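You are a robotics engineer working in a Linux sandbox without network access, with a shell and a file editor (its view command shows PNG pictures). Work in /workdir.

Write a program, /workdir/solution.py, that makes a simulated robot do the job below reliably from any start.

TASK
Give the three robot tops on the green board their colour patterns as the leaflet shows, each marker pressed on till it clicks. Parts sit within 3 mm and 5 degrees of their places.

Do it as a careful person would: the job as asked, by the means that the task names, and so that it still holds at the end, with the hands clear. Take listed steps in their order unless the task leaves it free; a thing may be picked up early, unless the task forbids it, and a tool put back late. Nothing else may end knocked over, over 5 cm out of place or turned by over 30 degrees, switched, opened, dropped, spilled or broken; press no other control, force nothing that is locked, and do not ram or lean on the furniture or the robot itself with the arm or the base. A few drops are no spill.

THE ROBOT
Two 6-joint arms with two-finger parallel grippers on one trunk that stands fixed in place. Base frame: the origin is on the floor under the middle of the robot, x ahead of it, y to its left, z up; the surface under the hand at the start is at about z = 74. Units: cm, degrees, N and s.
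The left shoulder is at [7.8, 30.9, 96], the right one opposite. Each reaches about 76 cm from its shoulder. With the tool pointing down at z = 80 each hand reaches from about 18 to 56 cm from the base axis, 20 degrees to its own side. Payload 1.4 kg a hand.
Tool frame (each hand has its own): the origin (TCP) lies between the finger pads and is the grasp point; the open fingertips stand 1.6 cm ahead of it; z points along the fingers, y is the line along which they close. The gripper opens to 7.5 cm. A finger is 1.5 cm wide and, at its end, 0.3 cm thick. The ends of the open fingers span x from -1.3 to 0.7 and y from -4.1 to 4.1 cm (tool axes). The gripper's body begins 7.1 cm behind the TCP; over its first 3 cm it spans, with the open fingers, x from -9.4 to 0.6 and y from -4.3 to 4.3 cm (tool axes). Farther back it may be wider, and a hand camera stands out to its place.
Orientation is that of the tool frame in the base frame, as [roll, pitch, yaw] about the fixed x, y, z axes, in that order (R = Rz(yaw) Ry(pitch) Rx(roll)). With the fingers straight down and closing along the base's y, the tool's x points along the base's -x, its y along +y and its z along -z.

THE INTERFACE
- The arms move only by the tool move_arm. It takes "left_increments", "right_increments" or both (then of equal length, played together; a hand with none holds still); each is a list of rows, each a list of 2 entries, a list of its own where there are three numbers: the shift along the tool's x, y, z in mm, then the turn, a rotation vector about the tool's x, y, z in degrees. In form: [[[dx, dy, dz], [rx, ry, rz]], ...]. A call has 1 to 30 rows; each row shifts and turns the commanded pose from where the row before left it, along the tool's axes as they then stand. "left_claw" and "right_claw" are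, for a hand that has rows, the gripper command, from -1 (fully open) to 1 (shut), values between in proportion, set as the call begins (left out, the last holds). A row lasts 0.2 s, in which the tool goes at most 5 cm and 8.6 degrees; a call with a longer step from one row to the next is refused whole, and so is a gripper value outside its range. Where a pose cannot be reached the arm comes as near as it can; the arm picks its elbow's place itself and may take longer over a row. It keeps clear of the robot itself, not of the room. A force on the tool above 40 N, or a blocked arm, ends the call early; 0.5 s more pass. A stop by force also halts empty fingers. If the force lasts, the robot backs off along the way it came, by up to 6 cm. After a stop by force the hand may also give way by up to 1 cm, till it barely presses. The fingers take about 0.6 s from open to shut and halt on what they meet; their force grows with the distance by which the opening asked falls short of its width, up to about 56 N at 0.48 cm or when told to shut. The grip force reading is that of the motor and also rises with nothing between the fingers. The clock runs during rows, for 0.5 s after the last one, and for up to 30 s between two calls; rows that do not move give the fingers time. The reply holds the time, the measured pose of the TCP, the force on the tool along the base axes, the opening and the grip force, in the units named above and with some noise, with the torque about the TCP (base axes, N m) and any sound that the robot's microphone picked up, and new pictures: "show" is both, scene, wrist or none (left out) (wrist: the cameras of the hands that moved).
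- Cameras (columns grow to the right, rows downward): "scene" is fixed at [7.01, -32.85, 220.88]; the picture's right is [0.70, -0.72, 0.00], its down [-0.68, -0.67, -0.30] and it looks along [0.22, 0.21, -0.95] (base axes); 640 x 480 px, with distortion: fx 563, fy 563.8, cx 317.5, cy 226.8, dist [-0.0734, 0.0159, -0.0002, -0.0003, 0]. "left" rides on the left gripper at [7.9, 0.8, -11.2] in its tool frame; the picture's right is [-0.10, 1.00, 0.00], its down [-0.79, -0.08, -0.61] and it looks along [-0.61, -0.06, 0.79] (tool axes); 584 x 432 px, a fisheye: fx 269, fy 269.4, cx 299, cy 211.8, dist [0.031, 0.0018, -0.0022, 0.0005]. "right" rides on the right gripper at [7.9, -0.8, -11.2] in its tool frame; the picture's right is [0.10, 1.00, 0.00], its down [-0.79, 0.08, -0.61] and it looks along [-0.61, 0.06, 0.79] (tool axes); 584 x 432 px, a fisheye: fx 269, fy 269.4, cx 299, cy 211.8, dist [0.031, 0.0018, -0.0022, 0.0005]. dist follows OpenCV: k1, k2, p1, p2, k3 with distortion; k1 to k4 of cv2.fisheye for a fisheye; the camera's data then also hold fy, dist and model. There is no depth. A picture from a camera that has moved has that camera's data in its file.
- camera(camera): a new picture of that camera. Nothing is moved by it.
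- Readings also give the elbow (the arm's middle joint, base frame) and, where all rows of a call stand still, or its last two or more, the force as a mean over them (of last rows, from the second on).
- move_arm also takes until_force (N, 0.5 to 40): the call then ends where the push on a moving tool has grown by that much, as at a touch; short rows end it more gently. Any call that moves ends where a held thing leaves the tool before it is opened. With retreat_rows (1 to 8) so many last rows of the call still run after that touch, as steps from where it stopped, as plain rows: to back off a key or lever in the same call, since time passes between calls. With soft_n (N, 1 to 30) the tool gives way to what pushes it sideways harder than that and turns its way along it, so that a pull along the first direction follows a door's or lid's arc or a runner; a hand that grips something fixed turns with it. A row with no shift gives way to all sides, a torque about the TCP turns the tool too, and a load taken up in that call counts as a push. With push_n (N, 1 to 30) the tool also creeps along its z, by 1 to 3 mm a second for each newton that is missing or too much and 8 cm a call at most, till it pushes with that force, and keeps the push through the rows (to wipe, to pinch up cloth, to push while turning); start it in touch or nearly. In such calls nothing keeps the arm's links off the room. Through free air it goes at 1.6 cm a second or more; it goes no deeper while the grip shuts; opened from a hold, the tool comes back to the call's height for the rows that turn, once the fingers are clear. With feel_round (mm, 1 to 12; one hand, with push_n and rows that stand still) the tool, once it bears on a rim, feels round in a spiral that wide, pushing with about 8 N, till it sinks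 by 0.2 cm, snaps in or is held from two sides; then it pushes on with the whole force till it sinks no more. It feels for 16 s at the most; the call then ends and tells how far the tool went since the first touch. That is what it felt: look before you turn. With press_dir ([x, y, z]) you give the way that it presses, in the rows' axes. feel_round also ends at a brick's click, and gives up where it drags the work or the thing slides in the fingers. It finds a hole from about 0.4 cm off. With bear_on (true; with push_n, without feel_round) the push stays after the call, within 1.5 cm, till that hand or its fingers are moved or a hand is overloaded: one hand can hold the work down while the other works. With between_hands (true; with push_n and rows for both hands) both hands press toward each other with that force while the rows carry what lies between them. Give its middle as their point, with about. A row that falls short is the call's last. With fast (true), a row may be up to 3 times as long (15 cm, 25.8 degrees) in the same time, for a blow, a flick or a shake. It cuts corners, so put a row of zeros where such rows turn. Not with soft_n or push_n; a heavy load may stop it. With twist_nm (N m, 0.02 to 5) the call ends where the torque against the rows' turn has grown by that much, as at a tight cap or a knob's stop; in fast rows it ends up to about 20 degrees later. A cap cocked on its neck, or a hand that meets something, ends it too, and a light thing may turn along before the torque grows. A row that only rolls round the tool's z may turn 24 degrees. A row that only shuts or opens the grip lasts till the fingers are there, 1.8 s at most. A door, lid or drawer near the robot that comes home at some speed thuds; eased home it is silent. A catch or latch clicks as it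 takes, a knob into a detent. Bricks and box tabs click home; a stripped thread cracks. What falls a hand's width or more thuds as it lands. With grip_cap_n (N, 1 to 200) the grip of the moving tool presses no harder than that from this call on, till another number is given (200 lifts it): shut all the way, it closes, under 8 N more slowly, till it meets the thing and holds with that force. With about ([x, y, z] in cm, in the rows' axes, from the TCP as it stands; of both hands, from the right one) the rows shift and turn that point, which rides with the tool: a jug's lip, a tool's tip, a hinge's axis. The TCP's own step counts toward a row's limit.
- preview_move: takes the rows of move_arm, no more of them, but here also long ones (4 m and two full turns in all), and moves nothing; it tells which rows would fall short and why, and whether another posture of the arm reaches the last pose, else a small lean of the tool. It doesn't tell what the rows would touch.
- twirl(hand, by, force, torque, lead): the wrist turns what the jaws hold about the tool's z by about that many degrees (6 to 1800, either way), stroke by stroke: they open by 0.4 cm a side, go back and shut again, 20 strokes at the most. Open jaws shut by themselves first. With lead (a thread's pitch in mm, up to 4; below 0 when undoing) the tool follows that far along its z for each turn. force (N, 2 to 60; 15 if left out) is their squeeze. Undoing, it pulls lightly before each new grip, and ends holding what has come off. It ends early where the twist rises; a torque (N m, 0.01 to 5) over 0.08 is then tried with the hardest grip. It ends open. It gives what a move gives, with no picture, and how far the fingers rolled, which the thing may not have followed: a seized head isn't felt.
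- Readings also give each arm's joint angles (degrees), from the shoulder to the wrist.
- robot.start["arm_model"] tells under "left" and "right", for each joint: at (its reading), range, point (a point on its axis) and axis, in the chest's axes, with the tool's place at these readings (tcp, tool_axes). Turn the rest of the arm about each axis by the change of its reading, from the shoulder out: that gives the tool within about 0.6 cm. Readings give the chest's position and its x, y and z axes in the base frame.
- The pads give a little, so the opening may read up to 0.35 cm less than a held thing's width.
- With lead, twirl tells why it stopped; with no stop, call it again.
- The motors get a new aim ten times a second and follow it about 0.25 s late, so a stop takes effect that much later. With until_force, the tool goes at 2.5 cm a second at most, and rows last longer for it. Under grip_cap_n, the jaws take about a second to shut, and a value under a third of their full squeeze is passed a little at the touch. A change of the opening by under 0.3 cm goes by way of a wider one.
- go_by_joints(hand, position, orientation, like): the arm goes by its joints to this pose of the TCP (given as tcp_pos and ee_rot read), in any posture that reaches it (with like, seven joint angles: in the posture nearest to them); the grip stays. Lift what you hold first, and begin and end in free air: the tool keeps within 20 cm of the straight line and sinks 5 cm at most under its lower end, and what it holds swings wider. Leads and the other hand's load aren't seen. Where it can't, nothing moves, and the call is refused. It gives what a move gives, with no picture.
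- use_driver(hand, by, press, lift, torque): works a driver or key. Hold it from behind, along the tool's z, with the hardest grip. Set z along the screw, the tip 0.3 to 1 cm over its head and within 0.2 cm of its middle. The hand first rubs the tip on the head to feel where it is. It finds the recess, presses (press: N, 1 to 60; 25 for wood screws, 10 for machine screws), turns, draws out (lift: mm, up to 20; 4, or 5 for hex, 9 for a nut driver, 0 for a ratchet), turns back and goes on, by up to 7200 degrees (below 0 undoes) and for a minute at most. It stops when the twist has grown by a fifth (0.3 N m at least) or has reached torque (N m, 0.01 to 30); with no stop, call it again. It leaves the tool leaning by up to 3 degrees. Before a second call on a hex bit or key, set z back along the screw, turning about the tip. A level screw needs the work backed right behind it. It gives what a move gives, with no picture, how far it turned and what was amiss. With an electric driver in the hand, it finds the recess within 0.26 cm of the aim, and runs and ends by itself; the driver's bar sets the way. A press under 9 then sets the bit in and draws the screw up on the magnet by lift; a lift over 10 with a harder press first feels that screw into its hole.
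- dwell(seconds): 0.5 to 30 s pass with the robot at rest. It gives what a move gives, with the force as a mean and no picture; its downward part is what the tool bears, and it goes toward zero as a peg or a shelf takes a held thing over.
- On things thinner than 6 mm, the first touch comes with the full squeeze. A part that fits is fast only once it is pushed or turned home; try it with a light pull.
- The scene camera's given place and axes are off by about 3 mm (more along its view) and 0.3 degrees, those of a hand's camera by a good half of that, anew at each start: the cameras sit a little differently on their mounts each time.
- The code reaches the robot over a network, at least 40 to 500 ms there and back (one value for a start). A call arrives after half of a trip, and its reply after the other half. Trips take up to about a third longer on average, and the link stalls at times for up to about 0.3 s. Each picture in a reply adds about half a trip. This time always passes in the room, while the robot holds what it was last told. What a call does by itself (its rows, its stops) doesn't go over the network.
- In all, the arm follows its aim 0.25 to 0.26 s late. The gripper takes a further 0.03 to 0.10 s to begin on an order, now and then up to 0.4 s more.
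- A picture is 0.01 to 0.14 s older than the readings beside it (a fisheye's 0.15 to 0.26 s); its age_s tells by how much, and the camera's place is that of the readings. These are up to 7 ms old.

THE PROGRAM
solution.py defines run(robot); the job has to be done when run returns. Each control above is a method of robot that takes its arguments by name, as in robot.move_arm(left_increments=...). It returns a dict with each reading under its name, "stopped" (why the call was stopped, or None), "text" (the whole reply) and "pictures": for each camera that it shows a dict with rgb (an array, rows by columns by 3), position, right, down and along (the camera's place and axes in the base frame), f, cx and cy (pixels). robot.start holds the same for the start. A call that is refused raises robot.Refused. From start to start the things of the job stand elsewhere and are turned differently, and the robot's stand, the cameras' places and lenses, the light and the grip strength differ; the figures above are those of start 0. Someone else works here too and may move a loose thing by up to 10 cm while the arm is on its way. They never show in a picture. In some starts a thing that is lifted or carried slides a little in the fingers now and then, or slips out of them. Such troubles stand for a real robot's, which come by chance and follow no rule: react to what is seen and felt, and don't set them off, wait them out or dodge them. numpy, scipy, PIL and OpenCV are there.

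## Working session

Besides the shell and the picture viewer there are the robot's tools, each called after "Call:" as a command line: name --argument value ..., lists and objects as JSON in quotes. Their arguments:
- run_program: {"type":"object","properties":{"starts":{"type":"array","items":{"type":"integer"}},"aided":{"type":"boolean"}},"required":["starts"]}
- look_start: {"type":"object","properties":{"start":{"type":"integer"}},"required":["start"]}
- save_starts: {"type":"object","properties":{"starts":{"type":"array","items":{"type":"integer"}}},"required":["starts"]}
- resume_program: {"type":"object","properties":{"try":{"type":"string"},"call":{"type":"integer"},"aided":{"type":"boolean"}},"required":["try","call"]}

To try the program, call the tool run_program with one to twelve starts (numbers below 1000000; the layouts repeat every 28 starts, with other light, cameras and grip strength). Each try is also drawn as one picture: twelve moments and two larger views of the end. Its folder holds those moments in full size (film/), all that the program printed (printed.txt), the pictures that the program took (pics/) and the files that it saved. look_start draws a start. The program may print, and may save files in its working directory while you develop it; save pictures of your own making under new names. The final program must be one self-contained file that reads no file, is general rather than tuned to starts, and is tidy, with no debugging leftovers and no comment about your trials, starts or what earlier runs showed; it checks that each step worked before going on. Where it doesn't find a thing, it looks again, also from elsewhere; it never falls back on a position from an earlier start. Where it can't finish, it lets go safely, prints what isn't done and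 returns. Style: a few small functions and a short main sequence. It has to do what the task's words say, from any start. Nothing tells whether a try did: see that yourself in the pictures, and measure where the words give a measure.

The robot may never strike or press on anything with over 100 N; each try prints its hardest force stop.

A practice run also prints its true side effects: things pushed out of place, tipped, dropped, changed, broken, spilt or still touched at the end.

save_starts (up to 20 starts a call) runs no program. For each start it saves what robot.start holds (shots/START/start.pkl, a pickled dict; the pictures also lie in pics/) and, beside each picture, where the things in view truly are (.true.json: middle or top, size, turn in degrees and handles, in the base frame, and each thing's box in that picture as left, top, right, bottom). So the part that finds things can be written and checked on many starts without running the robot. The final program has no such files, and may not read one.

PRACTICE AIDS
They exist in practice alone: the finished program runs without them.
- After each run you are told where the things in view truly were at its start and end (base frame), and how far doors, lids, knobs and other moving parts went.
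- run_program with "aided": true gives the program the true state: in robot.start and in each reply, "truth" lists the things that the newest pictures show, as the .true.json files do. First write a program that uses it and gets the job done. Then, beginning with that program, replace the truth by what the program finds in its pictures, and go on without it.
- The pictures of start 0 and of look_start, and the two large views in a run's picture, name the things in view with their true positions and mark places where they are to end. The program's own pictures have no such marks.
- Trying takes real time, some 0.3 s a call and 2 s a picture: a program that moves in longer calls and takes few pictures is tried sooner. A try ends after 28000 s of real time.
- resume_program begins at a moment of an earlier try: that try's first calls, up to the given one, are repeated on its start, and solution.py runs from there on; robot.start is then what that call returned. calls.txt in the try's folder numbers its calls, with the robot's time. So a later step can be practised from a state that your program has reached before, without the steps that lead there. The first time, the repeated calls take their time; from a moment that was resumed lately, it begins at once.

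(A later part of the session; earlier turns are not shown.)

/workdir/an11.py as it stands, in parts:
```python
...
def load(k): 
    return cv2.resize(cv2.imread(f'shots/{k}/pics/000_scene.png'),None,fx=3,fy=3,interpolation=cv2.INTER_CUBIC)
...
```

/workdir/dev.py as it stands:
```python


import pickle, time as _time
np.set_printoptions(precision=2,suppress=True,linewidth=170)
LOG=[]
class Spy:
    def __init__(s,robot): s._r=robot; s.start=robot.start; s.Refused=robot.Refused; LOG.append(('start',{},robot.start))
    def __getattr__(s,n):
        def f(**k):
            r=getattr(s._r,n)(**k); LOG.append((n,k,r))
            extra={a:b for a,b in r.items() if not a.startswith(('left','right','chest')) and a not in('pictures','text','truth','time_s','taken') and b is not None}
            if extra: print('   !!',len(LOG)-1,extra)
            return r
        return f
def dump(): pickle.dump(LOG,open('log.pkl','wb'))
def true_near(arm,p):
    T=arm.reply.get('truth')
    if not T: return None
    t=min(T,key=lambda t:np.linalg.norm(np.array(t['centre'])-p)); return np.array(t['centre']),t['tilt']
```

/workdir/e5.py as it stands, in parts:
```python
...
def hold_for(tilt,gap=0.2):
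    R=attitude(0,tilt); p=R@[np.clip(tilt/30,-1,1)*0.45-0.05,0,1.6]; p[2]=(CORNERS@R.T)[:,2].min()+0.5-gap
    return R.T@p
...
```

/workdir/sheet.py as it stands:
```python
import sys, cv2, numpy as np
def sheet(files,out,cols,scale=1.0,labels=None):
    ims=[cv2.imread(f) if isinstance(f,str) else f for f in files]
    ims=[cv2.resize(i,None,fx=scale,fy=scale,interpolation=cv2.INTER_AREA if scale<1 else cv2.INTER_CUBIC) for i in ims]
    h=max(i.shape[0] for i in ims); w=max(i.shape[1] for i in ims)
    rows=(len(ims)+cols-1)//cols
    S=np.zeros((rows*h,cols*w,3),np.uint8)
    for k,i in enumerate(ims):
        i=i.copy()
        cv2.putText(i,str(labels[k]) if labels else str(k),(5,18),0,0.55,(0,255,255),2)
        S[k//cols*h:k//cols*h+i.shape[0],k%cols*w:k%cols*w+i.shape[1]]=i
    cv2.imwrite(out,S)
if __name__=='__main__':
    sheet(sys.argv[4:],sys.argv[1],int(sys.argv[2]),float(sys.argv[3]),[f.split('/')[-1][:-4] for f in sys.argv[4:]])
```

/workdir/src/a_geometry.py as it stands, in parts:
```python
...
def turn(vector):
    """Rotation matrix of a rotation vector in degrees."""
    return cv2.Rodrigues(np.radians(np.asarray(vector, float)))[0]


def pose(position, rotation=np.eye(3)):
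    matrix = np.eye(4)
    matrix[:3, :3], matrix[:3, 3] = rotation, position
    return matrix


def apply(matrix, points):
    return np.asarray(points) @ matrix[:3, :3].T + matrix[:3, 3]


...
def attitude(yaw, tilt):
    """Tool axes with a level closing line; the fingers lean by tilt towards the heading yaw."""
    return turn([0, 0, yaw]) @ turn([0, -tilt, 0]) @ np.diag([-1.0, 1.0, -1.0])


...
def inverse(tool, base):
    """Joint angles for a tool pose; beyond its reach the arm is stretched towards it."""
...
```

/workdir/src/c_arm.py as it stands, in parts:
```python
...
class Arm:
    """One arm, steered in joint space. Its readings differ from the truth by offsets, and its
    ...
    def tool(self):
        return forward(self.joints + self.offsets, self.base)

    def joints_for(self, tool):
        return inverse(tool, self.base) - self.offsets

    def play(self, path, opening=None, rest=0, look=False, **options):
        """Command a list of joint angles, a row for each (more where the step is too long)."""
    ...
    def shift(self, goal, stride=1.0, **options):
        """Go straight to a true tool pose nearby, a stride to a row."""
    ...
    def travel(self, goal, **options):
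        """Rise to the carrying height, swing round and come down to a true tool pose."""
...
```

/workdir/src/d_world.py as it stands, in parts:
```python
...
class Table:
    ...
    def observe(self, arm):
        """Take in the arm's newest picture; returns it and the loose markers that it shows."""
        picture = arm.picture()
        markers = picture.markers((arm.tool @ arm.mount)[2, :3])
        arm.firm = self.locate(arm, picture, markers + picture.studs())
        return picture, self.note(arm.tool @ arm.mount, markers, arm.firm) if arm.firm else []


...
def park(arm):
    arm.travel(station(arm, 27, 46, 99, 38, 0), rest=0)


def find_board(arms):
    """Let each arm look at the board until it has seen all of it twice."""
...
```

```bash
cd /workdir && sed -i "s/not in('pictures','text','truth','time_s','taken')/not in('pictures','text','truth','time_s','taken','stops so far')/" dev.py; grep -v "{'stops so far'" runs/008_start2/printed.txt | cut -c1-330
```

```text
(18.2, 22.4) -15 0 left hand would fall short: row 1 (row 1: the arm would meet the robot's body; short by 1.8 cm and 4.0 degrees; no clear posture reaches the last pose from here; it does 
(18.2, 22.4) 0 0 left hand would fall short: row 1 (row 1: the arm would meet the robot's body; short by 14.2 cm and 29.0 degrees; no clear posture reaches the last pose from here; it doe
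(18.2, 22.4) 10 0 left hand would fall short: row 1 (row 1: the arm would meet the robot's body; short by 15.7 cm and 32.0 degrees; no clear posture reaches the last pose from here)
(18.2, 22.4) 0 60 left hand would fall short: row 1 (row 1: the arm would meet the robot's body; short by 6.7 cm and 2.0 degrees; no clear posture reaches the last pose from here; it does 
(18.2, 22.4) 0 90 left hand would fall short: row 1 (row 1: the arm would meet the robot's body; short by 10.4 cm and 6.0 degrees; no clear posture reaches the last pose from here)
(18.2, 22.4) 20 0 left hand would fall short: row 1 (row 1: the arm would meet the robot's body; short by 16.9 cm and 36.0 degrees; no clear posture reaches the last pose from here)
(18.2, 22.4) 30 0 left hand would fall short: row 1 (row 1: the arm would meet the robot's body; short by 17.9 cm and 40.0 degrees; no clear posture reaches the last pose from here)
(18.2, 30) -15 0 every row is in reach
(18.2, 30) 0 0 left hand would fall short: row 1 (row 1: the arm would meet the robot's body; short by 10.8 cm and 14.0 degrees; no clear posture reaches the last pose from here; it doe
(18.2, 30) 10 0 left hand would fall short: row 1 (row 1: the arm would meet the robot's body; short by 12.8 cm and 17.0 degrees; no clear posture reaches the last pose from here; it doe
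(18.2, 30) 0 60 left hand would fall short: row 1 (row 1: the arm would meet the robot's body; short by 9.2 cm and 7.0 degrees; no clear posture reaches the last pose from here)
(18.2, 30) 0 90 left hand would fall short: row 1 (row 1: the arm would meet the robot's body; short by 10.2 cm and 18.0 degrees; no clear posture reaches the last pose from here)
(18.2, 30) 20 0 left hand would fall short: row 1 (row 1: the arm would meet the robot's body; short by 14.2 cm and 20.0 degrees; no clear posture reaches the last pose from here)
(18.2, 30) 30 0 left hand would fall short: row 1 (row 1: the arm would meet the robot's body; short by 15.4 cm and 25.0 degrees; no clear posture reaches the last pose from here)
(18.8, 4.5) -15 0 left hand would fall short: row 1 (row 1: the arm would meet the robot's body; short by 9.5 cm and 20.0 degrees; no clear posture reaches the last pose from here)
(18.8, 4.5) 0 0 left hand would fall short: row 1 (row 1: the arm would meet the robot's body; short by 11.2 cm and 24.0 degrees; no clear posture reaches the last pose from here)
(18.8, 4.5) 10 0 left hand would fall short: row 1 (row 1: the arm would meet the robot's body; short by 12.0 cm and 25.0 degrees; no clear posture reaches the last pose from here)
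(18.8, 4.5) 0 60 every row is in reach
(18.8, 4.5) 0 90 left hand would fall short: row 1 (row 1: the arm would meet the robot's body; short by 6.2 cm and 1.0 degrees; no clear posture reaches the last pose from here; it does 
(18.8, 4.5) 20 0 left hand would fall short: row 1 (row 1: the arm would meet the robot's body; short by 27.4 cm and 58.0 degrees; no clear posture reaches the last pose from here)
(18.8, 4.5) 30 0 left hand would fall short: row 1 (row 1: the arm would meet the robot's body; short by 29.1 cm and 63.0 degrees; no clear posture reaches the last pose from here)
far [76.6 25.7 74.5] [77.36 25.19 74.5 ] green
roll -90 [  0.55  81.    44.5    2.58  86.53 -87.29]
3 [76.35 25.43 74.5 ]
5 [77.11 25.29 74.5 ]
3.5 2 [-0.48  0.36  3.49] [77.2  24.99 74.5 ]
1.5 2 [-0.16  0.08  1.68] [77.19 24.78 74.5 ]
press 1 [0.   0.14 0.24] [-10.48, 0.23, 3.53] (array([76.6, 25.7, 74.5]), 0)
drag 4 2 [-4.03 -0.07 -0.39] [8.18, -0.1, -3.69] (array([76.5, 25.7, 74.5]), 0) [77.19 24.78 74.5 ]
drag 8 3 [-7.82  0.33 -0.58] [6.51, -0.42, -3.3] (array([76.5, 25.7, 74.5]), 0) [77.19 24.78 74.5 ]
drag 12 2 [-11.61   0.52   0.51] [5.63, -0.63, -3.13] (array([76.5, 25.7, 74.5]), 0) [77.19 24.78 74.5 ]
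   wiggle tracked mid [-0.11 -0.03  0.04 -0.02  0.12 -0.11] half [-0.18  1.22 -1.03  1.   -0.64 -0.71]
==== green [37.2  50.19 74.5 ] far left of the left top (0.3, 0) 20
  grip w 3.86 plan [0.2  0.   1.46] plane [ 0.35 -0.26  1.68] fit [ 0.42 -0.25  1.56]
  carry 10 [ 0.44 -0.26  1.59]
  before 9 [0.13 0.02 0.41] (array([55.1, 27.9, 77.1]), 0) [56.02 27.42 76.4 ]
   !! 29 {'stopped': 'stopped in row 5 (left hand): it sank and bears again, or is held from two sides; the commanded pose is now the measured one', 'the left tool went since the first touch': [-0.04, -0.02, -0.07], 'stopped in row 5 (left hand)': 'it sank and bears again, or is held from two sides; the commanded pose is now the
  after 8.5 8 [ 0.38 -0.01 -0.28] (array([55.3, 27.8, 76.4]), 1) [0.2, -0.5, 4.0] slip [ 0.41 -0.25  1.6 ]
  TEXT ['the left tool went since the first touch: [-0.04, -0.02, -0.07]', 'stopped in row 5 (left hand): it sank and bears again, or is held from two sides; the commanded pose is now the measured one']
  up 14 (array([55.3, 27.8, 76.4]), 0)
   wiggle after feel mid [-0.03  0.22 -0.81  0.12 -0.03  0.09] half [-0.14  1.04 -1.05  1.01 -0.58 -0.62]
   resync moved [ 0.04 -0.08  0.  ] t 1.0
   wiggle after resync mid [-0.08 -0.24 -0.18 -0.07  0.06  0.03] half [-0.01  0.68 -0.73  0.53 -0.7  -0.59]
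==== pink [56.85 49.47 74.5 ] far right of the left top (0, 0.3) 20
  grip w 3.88 plan [0.2  0.   1.46] plane [ 0.08 -0.26  1.69] fit [ 0.11 -0.27  1.63]
  carry 14 [ 0.09 -0.28  1.69]
  before 11 [0.1  0.28 0.58] (array([55.1, 21.2, 77.3]), 1) [55.99 20.42 76.4 ]
   !! 45 {'the left tool went since the first touch': [-0.01, 0.0, -0.01]}
  after 18.9 9 [0.4  0.25 0.41] (array([55.4, 21.1, 77. ]), 6) [1.9, -1.3, 8.5] slip [ 0.09 -0.27  1.69]
  TEXT ['the left tool went since the first touch: [-0.01, 0.0, -0.01]']
   !! 46 {'stopped': 'stopped in row 1 (left hand): the force on the tool passed its limit at 40 N (the readings are from after the stop); the commanded pose is now the measured one', 'stops so far': '1, the hardest at 40 N', 'stopped in row 1 (left hand)': 'the force on the tool passed its limit at 40 N (the readings are from a
  up 16 (array([55.4, 21.3, 76.9]), 15)
   wiggle after feel mid [-0.03 -0.56  0.53 -0.71 -0.12  0.01] half [-0.11  1.2  -0.74  0.74 -0.57 -0.35]
   resync moved [ 0.02 -0.08 -0.02] t 1.0999999999999943
   wiggle after resync mid [-0.01 -0.18 -0.13 -0.14 -0.09 -0.01] half [-0.12  0.83 -1.18  0.99 -0.68 -0.61]
==== pink [34.82 39.88 74.5 ] near left of the left top (-0.3, 0.2) 20
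  grip w 3.9 plan [0.2  0.   1.46] plane [-0.2  -0.25  1.6 ] fit [-0.32 -0.27  1.8 ]
  carry 12 [-0.31 -0.27  1.76]
  before 11 [-0.21  0.21  0.66] (array([46.1, 29.9, 77.1]), 2) [47.05 29.43 76.4 ]
   !! 61 {'stopped': 'stopped in row 5 (left hand): it sank and bears again, or is held from two sides; the commanded pose is now the measured one', 'the left tool went since the first touch': [0.25, -0.09, -0.56], 'stops so far': '1, the hardest at 40 N', 'stopped in row 5 (left hand)': 'it sank and bears again, or is held from
  after 4.8 8 [ 0.17 -0.01 -0.09] (array([46.3, 29.8, 76.4]), 1) [-0.7, -0.3, 1.9] slip [-0.31 -0.25  1.78]
  TEXT ['the left tool went since the first touch: [0.25, -0.09, -0.56]', 'stops so far: 1, the hardest at 40 N', 'stopped in row 5 (left hand): it sank and bears again, or is held from two sides; the commanded pose is now the measured one']
  up 17 (array([46.3, 29.8, 76.4]), 0)
   wiggle after feel mid [ 0.   -0.33  0.09 -0.19 -0.16 -0.01] half [-0.22  1.42 -1.28  1.1  -0.76 -0.55]
   resync moved [-0.05 -0.07 -0.05] t 1.0
   wiggle after resync mid [ 0.02 -0.3   0.18 -0.37 -0.14  0.07] half [-0.21  1.36 -1.1   0.92 -0.64 -0.55]
==== green [52.6  38.48 74.5 ] near right of the left top (0.3, -0.3) 20
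  grip w 3.85 plan [0.2  0.   1.46] plane [ 0.26 -0.24  1.67] fit [ 0.26 -0.25  1.67]
  carry 14 [ 0.33 -0.25  1.57]
  before 10 [ 0.22 -0.3   0.52] (array([46.2, 18.6, 77.2]), 1) [47.01 18.47 76.4 ]
   !! 77 {'the left tool went since the first touch': [-0.18, 0.02, 0.05], 'stops so far': '1, the hardest at 40 N'}
  after 18.3 10 [ 0.47 -0.4   0.42] (array([46.4, 18.5, 77.1]), 9) [0.3, -1.4, 10.8] slip [ 0.27 -0.25  1.67]
  TEXT ['the left tool went since the first touch: [-0.18, 0.02, 0.05]', 'stops so far: 1, the hardest at 40 N']
  up 15 (array([46.6, 18.3, 76.9]), 15)
   wiggle after feel mid [-0.57 -4.84  0.04 -5.25 -0.05 -0.93] half [-0.14  1.39 -0.93  0.74 -0.69 -0.49]
   resync moved [-0.01 -0.06  0.01] t 1.0
   wiggle after resync mid [-0.1  -0.02 -0.34  0.07  0.01  0.  ] half [-0.16  1.16 -0.72  0.75 -0.66 -0.56]
```

View /workdir/runs/008_start2/film.png

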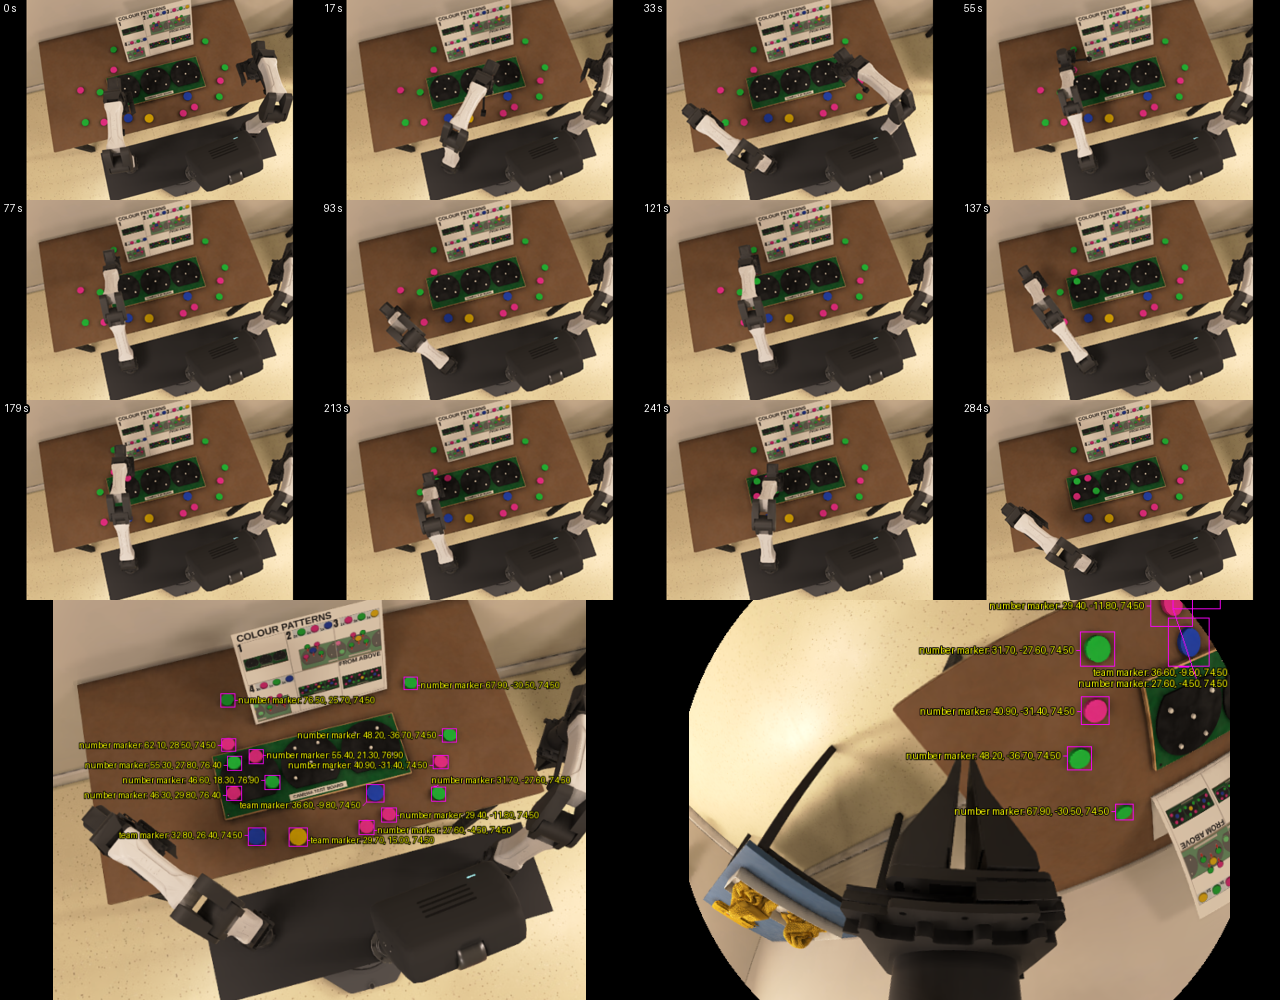

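```bash
cd /workdir && ls runs/008_start2/pics | grep png | head -20 | tr '\n' ' '; cat runs/008_start2/calls.txt | sed -n '20,45p' | tr '\n' ';'; python - <<'E'
import pickle,cv2,numpy as np
from sheet import sheet
L=pickle.load(open('runs/008_start2/log.pkl','rb'))
ims=[];lab=[]
for i,(n,k,r) in enumerate(L[:22]):
    if i and r.get('pictures'):
        for c,p in r['pictures'].items(): ims.append(p['rgb'][...,::-1].copy()); lab.append(f'{i}{c}')
sheet(ims[4:13],'tmp/s.png',3,1.0,lab[4:13])
E
```

```text
000_left.png 000_right.png 000_scene.png 026_left.png 028_left.png 031_right.png 032_right.png 035_left.png 037_left.png 039_left.png 040_left.png 042_left.png 043_left.png 045_left.png 046_left.png 053_left.png 055_left.png 056_left.png 057_left.png 059_left.png 20 11.1 s preview_move;21 11.4 s preview_move;22 11.7 s preview_move;23 12.0 s preview_move;24 17.1 s move_arm;25 20.6 s move_arm;26 24.5 s move_arm;27 29.6 s move_arm;28 33.1 s move_arm;29 37.1 s move_arm;30 42.5 s move_arm;31 48.9 s move_arm;32 52.6 s move_arm;33 54.9 s move_arm;34 57.8 s move_arm;35 61.1 s move_arm;36 64.4 s move_arm;37 67.8 s move_arm;38 71.0 s move_arm;39 77.0 s move_arm;40 79.0 s move_arm;41 81.1 s move_arm;42 85.3 s move_arm;43 87.9 s move_arm;44 90.2 s move_arm;45 93.2 s move_arm;
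```

View /workdir/tmp/s.png

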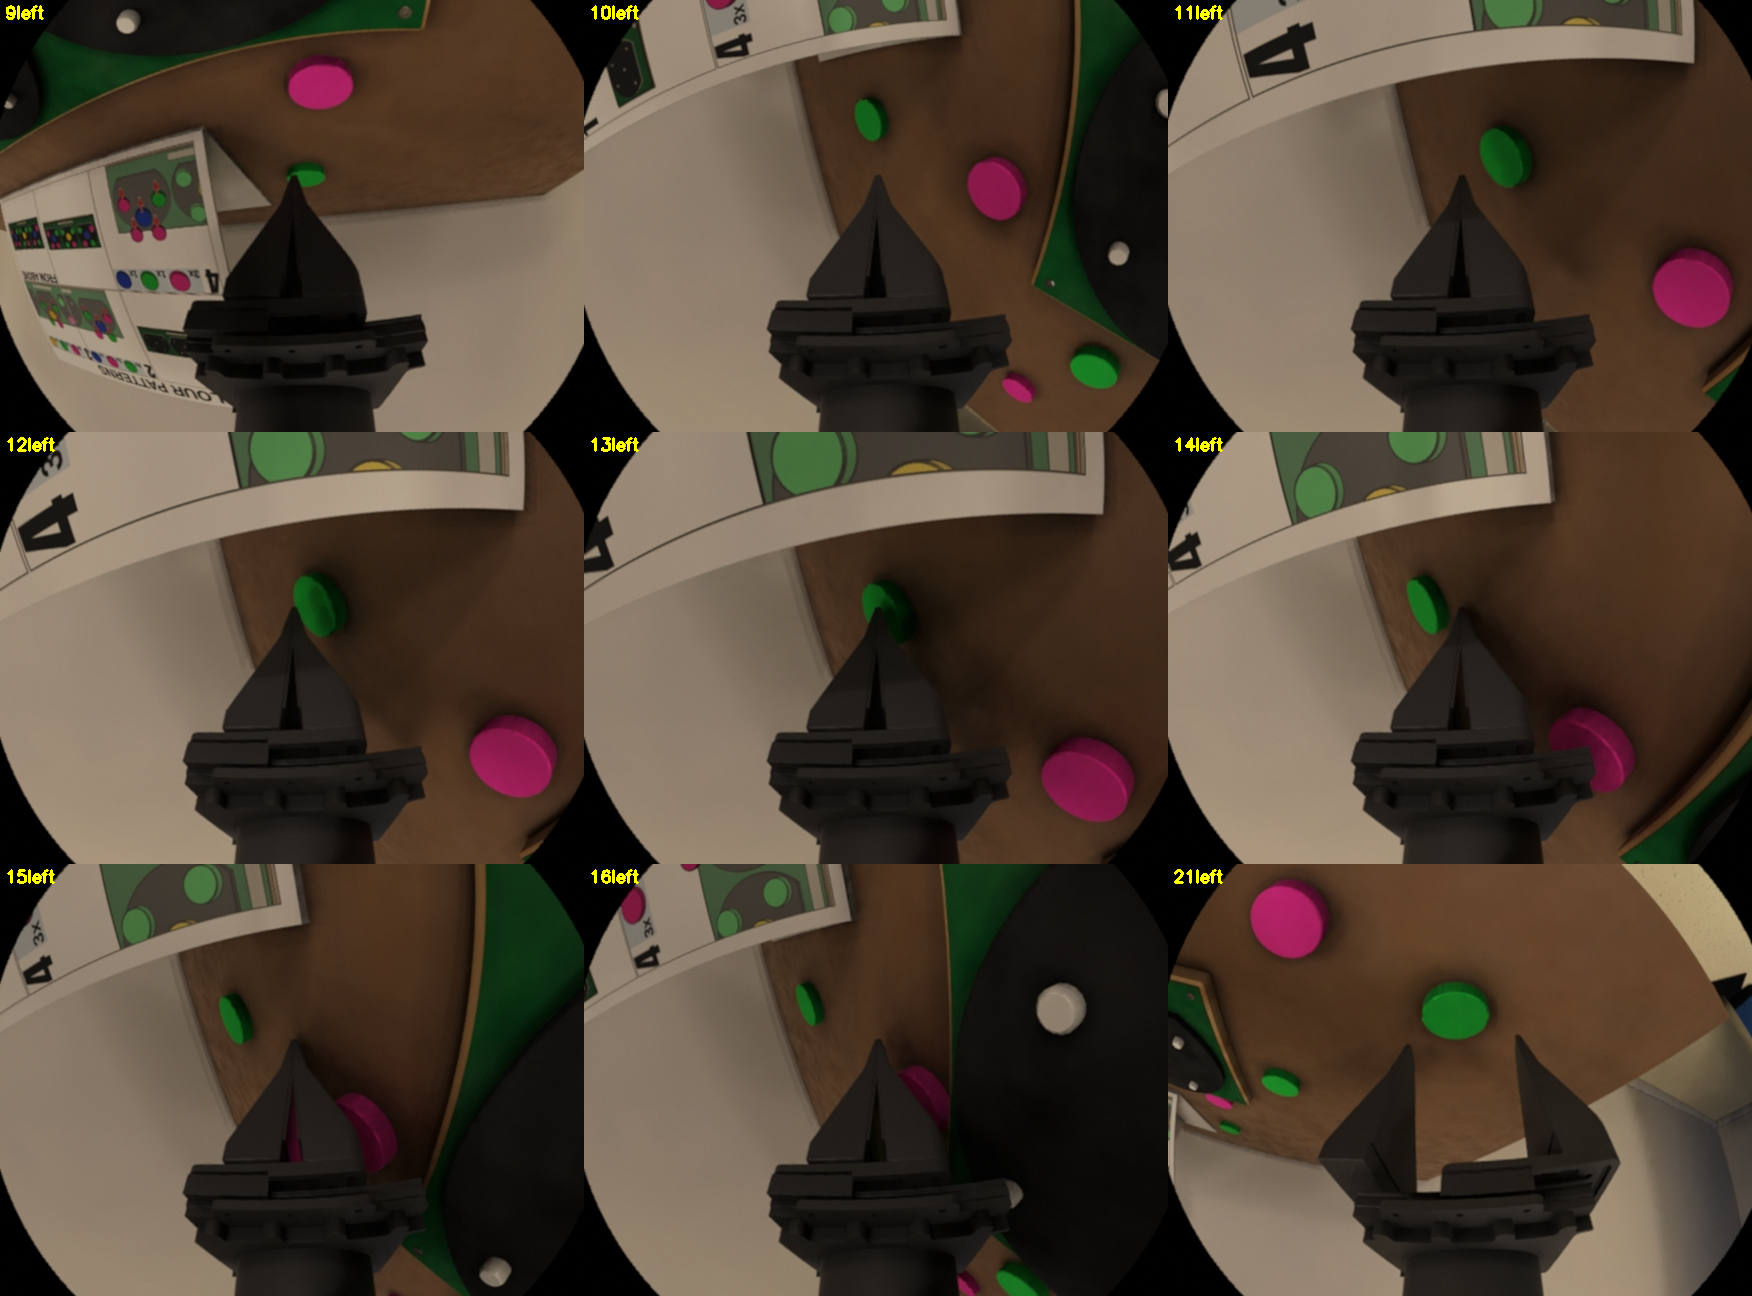

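```bash
cd /workdir && sed -n '1,/^def run/p' e5.py | head -n -1 > e6.py && cat >> e6.py <<'E'
def rows_for(start,goals):
    rows=[]
    for g in goals:
        s=np.linalg.inv(start)@g; rows.append([(10*s[:3,3]).tolist(),Rotation.from_matrix(s[:3,:3]).as_rotvec(degrees=True).tolist()]); start=g
    return rows
def run(robot):
    robot=Spy(robot)
    try:
        arms=[Arm(robot,'left'),Arm(robot,'right')]
        park(arms[1]); park(arms[0])
        arm=arms[0]; res={}
        for y in (46,38,30,22,14,4,-10):
            for yaw in (-75,-60,-45,-30,-15,0,15,30,45):
                for tilt in (-25,-15,-5,5,15,25):
                    R=attitude(yaw,tilt); xs=np.arange(36,13.9,-0.8)
                    goals=[pose([36,y,88],R)]+[pose(np.r_[x,y,74.5]-R@hold_for(tilt),R) for x in xs]
                    r=robot._r.preview_move(left_increments=rows_for(arm.command,goals))
                    res[y,yaw,tilt]=r['text']
        pickle.dump(res,open('env.pkl','wb')); print({k:v for k,v in r.items() if k!='truth'})
        table=find_board(arms)
        for xy,tilt,roll,deep in (((56,49.9),40,0,1.5),((63.6,28.4),50,45,1.5),((76.6,25.7),52,90,1.8),((76.6,25.7),55,45,1.8)):
            m=min(table.loose,key=lambda m:np.linalg.norm(m.centre[:2]-xy))
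            yaw=np.degrees(np.arctan2(*(m.centre-arm.base)[1::-1])); out=turn([0,0,yaw])[:,0]
            R=attitude(yaw,tilt)@turn([0,0,-roll])
            tip=np.array([0.7*(roll<80),0,1.6])
            arm.travel(pose(m.centre-14*out+[0,0,9],attitude(yaw,35)),opening=0,rest=3,look=True); table.observe(arm); print(arm.firm,m.centre)
            arm.shift(pose(m.centre-8*out+[0,0,7]-R@tip,R),stride=2,rest=3,look=True); table.observe(arm); print(arm.firm,m.centre)
            for dz in (3.5,1.5):
                arm.shift(pose(m.centre-0.5*out+[0,0,dz]-R@tip,R),stride=1,rest=3,look=True); table.observe(arm); print(dz,arm.firm,apply(arm.tool,tip)-m.centre,m.centre)
            c=m.centre-0.5*out+[0,0,0.6-deep]
            arm.shift(pose(c-R@tip,R),stride=.3,rest=3,look=True); print('press',apply(arm.tool,tip)-m.centre,arm.reply['left_mean force'],true_near(arm,c))
            q0=inverse(arm.command,arm.base)-arm.joints_for(pose(c-R@tip,R))
            for d in (1.5,3,5):
                arm.play([q0+arm.joints_for(pose(c-s*out-R@tip,R)) for s in np.linspace(d-1.2,d,4)],rest=3,look=True)
                print('drag',d,apply(arm.tool,tip)-m.centre,arm.reply['left_mean force'],true_near(arm,c))
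            arm.shift(pose(arm.tool[:3,3]+[0,0,7],R),rest=3,look=True); table.observe(arm); arm.shift(pose(arm.tool[:3,3]-10*out,attitude(yaw,30)),stride=2)
        park(arm)
    finally: dump()
E
cat src/a_geometry.py src/b_vision.py src/c_arm.py src/d_world.py dev.py e6.py > solution.py; python -c "import solution"
```

```text
(no output)
```

Call:
run_program --starts '[2]' --aided true

```text
start 2: the program ran to its end; ended at 286 s after 427 calls; force stops 0; side effects: none; picture: runs/009_start2/film.png
truly, at the start (base frame, cm): team marker middle [36.6, -9.8, 74.5], turned -5.0 degrees; number marker middle [63.6, 28.4, 74.5], turned 63.0 degrees; number marker middle [31.7, -27.6, 74.5], turned 52.0 degrees; number marker middle [76.6, 25.7, 74.5], turned -175.0 degrees; number marker middle [27.6, -4.5, 74.5], turned 9.0 degrees; team marker middle [29.7, 15.0, 74.5], turned 36.0 degrees; number marker middle [36.4, 50.6, 74.5], turned 166.0 degrees; number marker middle [67.9, -30.5, 74.5], turned -157.0 degrees; number marker middle [33.9, 40.2, 74.5], turned -8.0 degrees; number marker middle [51.9, 38.9, 74.5], turned -121.0 degrees; team marker middle [32.8, 26.4, 74.5], turned -4.0 degrees; number marker middle [48.2, -36.7, 74.5], turned -176.0 degrees; number marker middle [29.4, -11.8, 74.5], turned 115.0 degrees; number marker middle [56.0, 49.9, 74.5], turned -96.0 degrees; number marker middle [40.9, -31.4, 74.5], turned 147.0 degrees
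truly, at the end (base frame, cm): team marker middle [36.6, -9.8, 74.5], turned -5.0 degrees; number marker middle [63.6, 28.3, 74.5], turned 63.0 degrees; number marker middle [31.7, -27.6, 74.5], turned 52.0 degrees; number marker middle [76.7, 25.7, 74.5], turned -175.0 degrees; number marker middle [27.6, -4.5, 74.5], turned 9.0 degrees; team marker middle [29.7, 15.0, 74.5], turned 36.0 degrees; number marker middle [36.4, 50.6, 74.5], turned 166.0 degrees; number marker middle [67.9, -30.5, 74.5], turned -157.0 degrees; number marker middle [33.9, 40.2, 74.5], turned -8.0 degrees; number marker middle [51.9, 38.9, 74.5], turned -121.0 degrees; team marker middle [32.8, 26.4, 74.5], turned -4.0 degrees; number marker middle [48.2, -36.7, 74.5], turned -176.0 degrees; number marker middle [29.4, -11.8, 74.5], turned 115.0 degrees; number marker middle [57.1, 50.1, 74.5], turned -97.0 degrees; number marker middle [40.9, -31.4, 74.5], turned 147.0 degrees
{'stopped': None, 'text': 'left hand would fall short: row 1, 13, 14, 15, 16, 17, 18, 19, 20, 21, 22, 23, 24, 25, 26, 27, 28, 29 (row 1: joint 4 at its end (1 is at the shoulder); short by 1.3 cm and 1.0 degrees; no clear posture reaches the last pose from here)', 'left hand would fall short': 'row 1, 13, 14, 15, 16, 17, 18, 19, 20, 21, 22, 23, 24, 25, 26, 27, 28, 29 (row 1: joint 4 at its end (1 is at the shoulder); short by 1.3 cm and 1.0 degrees; no clear posture reaches the last pose from here)', 'pictures': {}}
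9 [57.48 49.74 74.5 ]
5 [57.41 49.84 74.5 ]
3.5 4 [-0.65 -0.17  3.35] [57.44 49.93 74.5 ]
1.5 4 [-0.82 -0.21  1.16] [57.54 49.99 74.5 ]
press [0.85 0.34 0.85] [-6.65, -1.78, 5.59] (array([57.1, 50.3, 74.5]), 0)
drag 1.5 [1.01 0.34 0.86] [3.45, 2.06, 3.43] (array([57.3, 50.3, 74.5]), 0)
drag 3 [-0.1  -0.11  0.82] [4.32, 1.69, 2.68] (array([57.3, 50.3, 74.5]), 0)
drag 5 [-2.73 -1.39 -0.14] [3.91, 1.64, 1.33] (array([57.1, 50.1, 74.5]), 0)
13 [64.46 27.98 74.5 ]
7 [64.59 28.01 74.5 ]
3.5 3 [-0.67  0.27  3.46] [64.6  27.86 74.5 ]
1.5 4 [-0.83 -0.05  1.24] [64.52 27.65 74.5 ]
press [ 0.65 -0.    0.63] [-5.06, 0.6, 3.89] (array([63.6, 28.4, 74.5]), 0)
drag 1.5 [0.49 0.05 0.75] [5.72, 1.49, 2.63] (array([63.6, 28.4, 74.5]), 0)
drag 3 [-0.87  0.1   0.62] [4.51, 0.24, 0.39] (array([63.6, 28.3, 74.5]), 0)
drag 5 [-3.07  0.08  0.12] [6.36, 0.16, -1.13] (array([63.6, 28.3, 74.5]), 0)
4 [77.23 25.27 74.5 ]
5 [77.66 25.26 74.5 ]
3.5 2 [-0.79  0.17  3.53] [77.67 25.03 74.5 ]
1.5 2 [-0.5   0.17  1.69] [77.64 24.89 74.5 ]
press [ 0.32 -0.    0.31] [-9.69, 0.4, 4.29] (array([76.7, 25.7, 74.5]), 0)
drag 1.5 [-0.23 -0.02  0.39] [9.36, 0.33, -0.91] (array([76.7, 25.7, 74.5]), 0)
drag 3 [-1.63 -0.03  0.37] [8.7, 0.17, -0.78] (array([76.7, 25.7, 74.5]), 0)
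drag 5 [-3.96 -0.01 -0.58] [8.44, -0.01, -1.84] (array([76.7, 25.7, 74.5]), 0)
3 [77.83 24.98 74.5 ]
2 [77.83 24.98 74.5 ]
3.5 1 [1.38 0.19 7.5 ] [77.49 24.79 74.5 ]
1.5 1 [-0.89  0.29  0.4 ] [77.49 24.79 74.5 ]
press [ 0.34 -0.1   0.41] [-6.01, 0.56, 3.39] (array([76.7, 25.7, 74.5]), 0)
drag 1.5 [-0.31 -0.1   0.38] [3.46, 0.02, 1.71] (array([76.7, 25.7, 74.5]), 0)
drag 3 [-0.87  0.44  0.77] [13.56, -0.04, -1.57] (array([76.7, 25.7, 74.5]), 0)
drag 5 [-1.41  1.38  2.19] [18.17, -1.84, -5.53] (array([76.7, 25.7, 74.5]), 0)
```

```bash
cd /workdir && cat > an14.py <<'E'
import pickle,re,numpy as np
res=pickle.load(open('runs/009_start2/env.pkl','rb')); xs=np.arange(36,13.9,-0.8)
B={}
for k,t in res.items():
    m=re.search(r'short: row ([\d, ]+)',t); bad=set(map(int,m.group(1).replace(' ','').strip(',').split(','))) if m else set()
    ok=[i+2 not in bad for i in range(len(xs))]; B[k]=ok
pickle.dump(B,open('tmp/env_ok.pkl','wb'))
for y in (46,38,30,22,14,4,-10):
    print('y',y)
    for tilt in (-25,-15,-5,5,15,25):
        print('  tilt',f'{tilt:4d}',*[f"{yaw}:{(xs[np.where(B[y,yaw,tilt])[0]].min() if any(B[y,yaw,tilt]) else 99):5.1f}" for yaw in (-75,-60,-45,-30,-15,0,15,30,45)])
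E
python an14.py
```

```text
y 46
  tilt  -25 -75: 21.6 -60: 20.8 -45: 20.0 -30: 18.4 -15: 16.8 0: 15.2 15: 14.4 30: 14.4 45: 14.4
  tilt  -15 -75: 22.4 -60: 21.6 -45: 20.0 -30: 19.2 -15: 17.6 0: 16.0 15: 15.2 30: 14.4 45: 14.4
  tilt   -5 -75: 22.4 -60: 21.6 -45: 20.8 -30: 20.0 -15: 18.4 0: 16.8 15: 16.0 30: 14.4 45: 14.4
  tilt    5 -75: 22.4 -60: 22.4 -45: 21.6 -30: 20.8 -15: 19.2 0: 17.6 15: 25.6 30: 25.6 45: 24.8
  tilt   15 -75: 24.0 -60: 22.4 -45: 22.4 -30: 21.6 -15: 20.8 0: 19.2 15: 29.6 30: 28.8 45: 27.2
  tilt   25 -75: 28.8 -60: 22.4 -45: 22.4 -30: 22.4 -15: 21.6 0: 20.8 15: 31.2 30: 30.4 45: 28.8
y 38
  tilt  -25 -75: 21.6 -60: 20.8 -45: 20.0 -30: 18.4 -15: 16.8 0: 15.2 15: 16.8 30: 18.4 45: 19.2
  tilt  -15 -75: 22.4 -60: 21.6 -45: 20.0 -30: 19.2 -15: 17.6 0: 16.0 15: 17.6 30: 19.2 45: 20.0
  tilt   -5 -75: 22.4 -60: 21.6 -45: 20.8 -30: 20.0 -15: 18.4 0: 17.6 15: 18.4 30: 20.0 45: 20.8
  tilt    5 -75: 23.2 -60: 22.4 -45: 21.6 -30: 24.8 -15: 26.4 0: 26.4 15: 26.4 30: 25.6 45: 24.8
  tilt   15 -75: 23.2 -60: 23.2 -45: 22.4 -30: 26.4 -15: 29.6 0: 29.6 15: 29.6 30: 28.8 45: 27.2
  tilt   25 -75: 23.2 -60: 24.0 -45: 23.2 -30: 24.8 -15: 31.2 0: 31.2 15: 31.2 30: 30.4 45: 28.8
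y 30
  tilt  -25 -75: 21.6 -60: 20.8 -45: 20.0 -30: 18.4 -15: 16.8 0: 15.2 15: 16.8 30: 18.4 45: 20.0
  tilt  -15 -75: 22.4 -60: 21.6 -45: 20.0 -30: 19.2 -15: 17.6 0: 16.8 15: 17.6 30: 19.2 45: 20.0
  tilt   -5 -75: 22.4 -60: 21.6 -45: 20.8 -30: 20.0 -15: 19.2 0: 20.0 15: 19.2 30: 20.0 45: 20.8
  tilt    5 -75: 23.2 -60: 22.4 -45: 24.0 -30: 24.8 -15: 26.4 0: 26.4 15: 26.4 30: 25.6 45: 24.8
  tilt   15 -75: 23.2 -60: 23.2 -45: 25.6 -30: 28.0 -15: 29.6 0: 29.6 15: 29.6 30: 28.8 45: 27.2
  tilt   25 -75: 23.2 -60: 24.0 -45: 27.2 -30: 29.6 -15: 31.2 0: 31.2 15: 31.2 30: 30.4 45: 28.0
y 22
  tilt  -25 -75: 21.6 -60: 20.8 -45: 20.0 -30: 18.4 -15: 16.8 0: 15.2 15: 16.8 30: 18.4 45: 19.2
  tilt  -15 -75: 22.4 -60: 21.6 -45: 20.0 -30: 19.2 -15: 17.6 0: 16.0 15: 17.6 30: 19.2 45: 20.8
  tilt   -5 -75: 22.4 -60: 21.6 -45: 20.8 -30: 20.0 -15: 18.4 0: 18.4 15: 18.4 30: 20.0 45: 20.8
  tilt    5 -75: 23.2 -60: 22.4 -45: 24.0 -30: 24.8 -15: 26.4 0: 26.4 15: 26.4 30: 25.6 45: 24.8
  tilt   15 -75: 23.2 -60: 23.2 -45: 25.6 -30: 28.0 -15: 29.6 0: 29.6 15: 29.6 30: 28.8 45: 27.2
  tilt   25 -75: 23.2 -60: 24.0 -45: 27.2 -30: 29.6 -15: 31.2 0: 31.2 15: 31.2 30: 30.4 45: 28.8
y 14
  tilt  -25 -75: 21.6 -60: 20.8 -45: 20.0 -30: 18.4 -15: 16.8 0: 15.2 15: 16.8 30: 18.4 45: 19.2
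  tilt  -15 -75: 22.4 -60: 21.6 -45: 20.0 -30: 19.2 -15: 17.6 0: 16.0 15: 17.6 30: 19.2 45: 20.8
  tilt   -5 -75: 22.4 -60: 21.6 -45: 20.8 -30: 20.0 -15: 18.4 0: 16.8 15: 18.4 30: 20.0 45: 20.8
  tilt    5 -75: 23.2 -60: 22.4 -45: 24.0 -30: 24.8 -15: 26.4 0: 26.4 15: 26.4 30: 25.6 45: 24.8
  tilt   15 -75: 23.2 -60: 23.2 -45: 26.4 -30: 28.0 -15: 29.6 0: 29.6 15: 29.6 30: 28.8 45: 27.2
  tilt   25 -75: 23.2 -60: 24.0 -45: 27.2 -30: 29.6 -15: 31.2 0: 31.2 15: 31.2 30: 30.4 45: 28.0
y 4
  tilt  -25 -75: 21.6 -60: 20.8 -45: 20.0 -30: 18.4 -15: 16.8 0: 15.2 15: 16.8 30: 18.4 45: 19.2
  tilt  -15 -75: 22.4 -60: 21.6 -45: 20.0 -30: 19.2 -15: 17.6 0: 16.0 15: 17.6 30: 19.2 45: 20.8
  tilt   -5 -75: 22.4 -60: 21.6 -45: 20.8 -30: 20.0 -15: 18.4 0: 16.8 15: 18.4 30: 20.0 45: 20.8
  tilt    5 -75: 23.2 -60: 22.4 -45: 24.0 -30: 24.8 -15: 26.4 0: 26.4 15: 26.4 30: 25.6 45: 24.8
  tilt   15 -75: 23.2 -60: 23.2 -45: 26.4 -30: 28.0 -15: 29.6 0: 29.6 15: 29.6 30: 28.8 45: 27.2
  tilt   25 -75: 23.2 -60: 24.0 -45: 27.2 -30: 29.6 -15: 31.2 0: 31.2 15: 31.2 30: 30.4 45: 28.0
y -10
  tilt  -25 -75: 99.0 -60: 99.0 -45: 99.0 -30: 99.0 -15: 16.8 0: 15.2 15: 16.8 30: 18.4 45: 19.2
  tilt  -15 -75: 99.0 -60: 21.6 -45: 20.0 -30: 19.2 -15: 17.6 0: 16.0 15: 17.6 30: 19.2 45: 20.0
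  tilt   -5 -75: 22.4 -60: 21.6 -45: 20.8 -30: 20.0 -15: 18.4 0: 16.8 15: 18.4 30: 20.0 45: 20.8
  tilt    5 -75: 23.2 -60: 22.4 -45: 24.0 -30: 25.6 -15: 26.4 0: 26.4 15: 26.4 30: 25.6 45: 24.8
  tilt   15 -75: 23.2 -60: 23.2 -45: 25.6 -30: 28.0 -15: 29.6 0: 29.6 15: 29.6 30: 28.8 45: 27.2
  tilt   25 -75: 23.2 -60: 24.0 -45: 27.2 -30: 29.6 -15: 31.2 0: 31.2 15: 31.2 30: 30.4 45: 28.0
```

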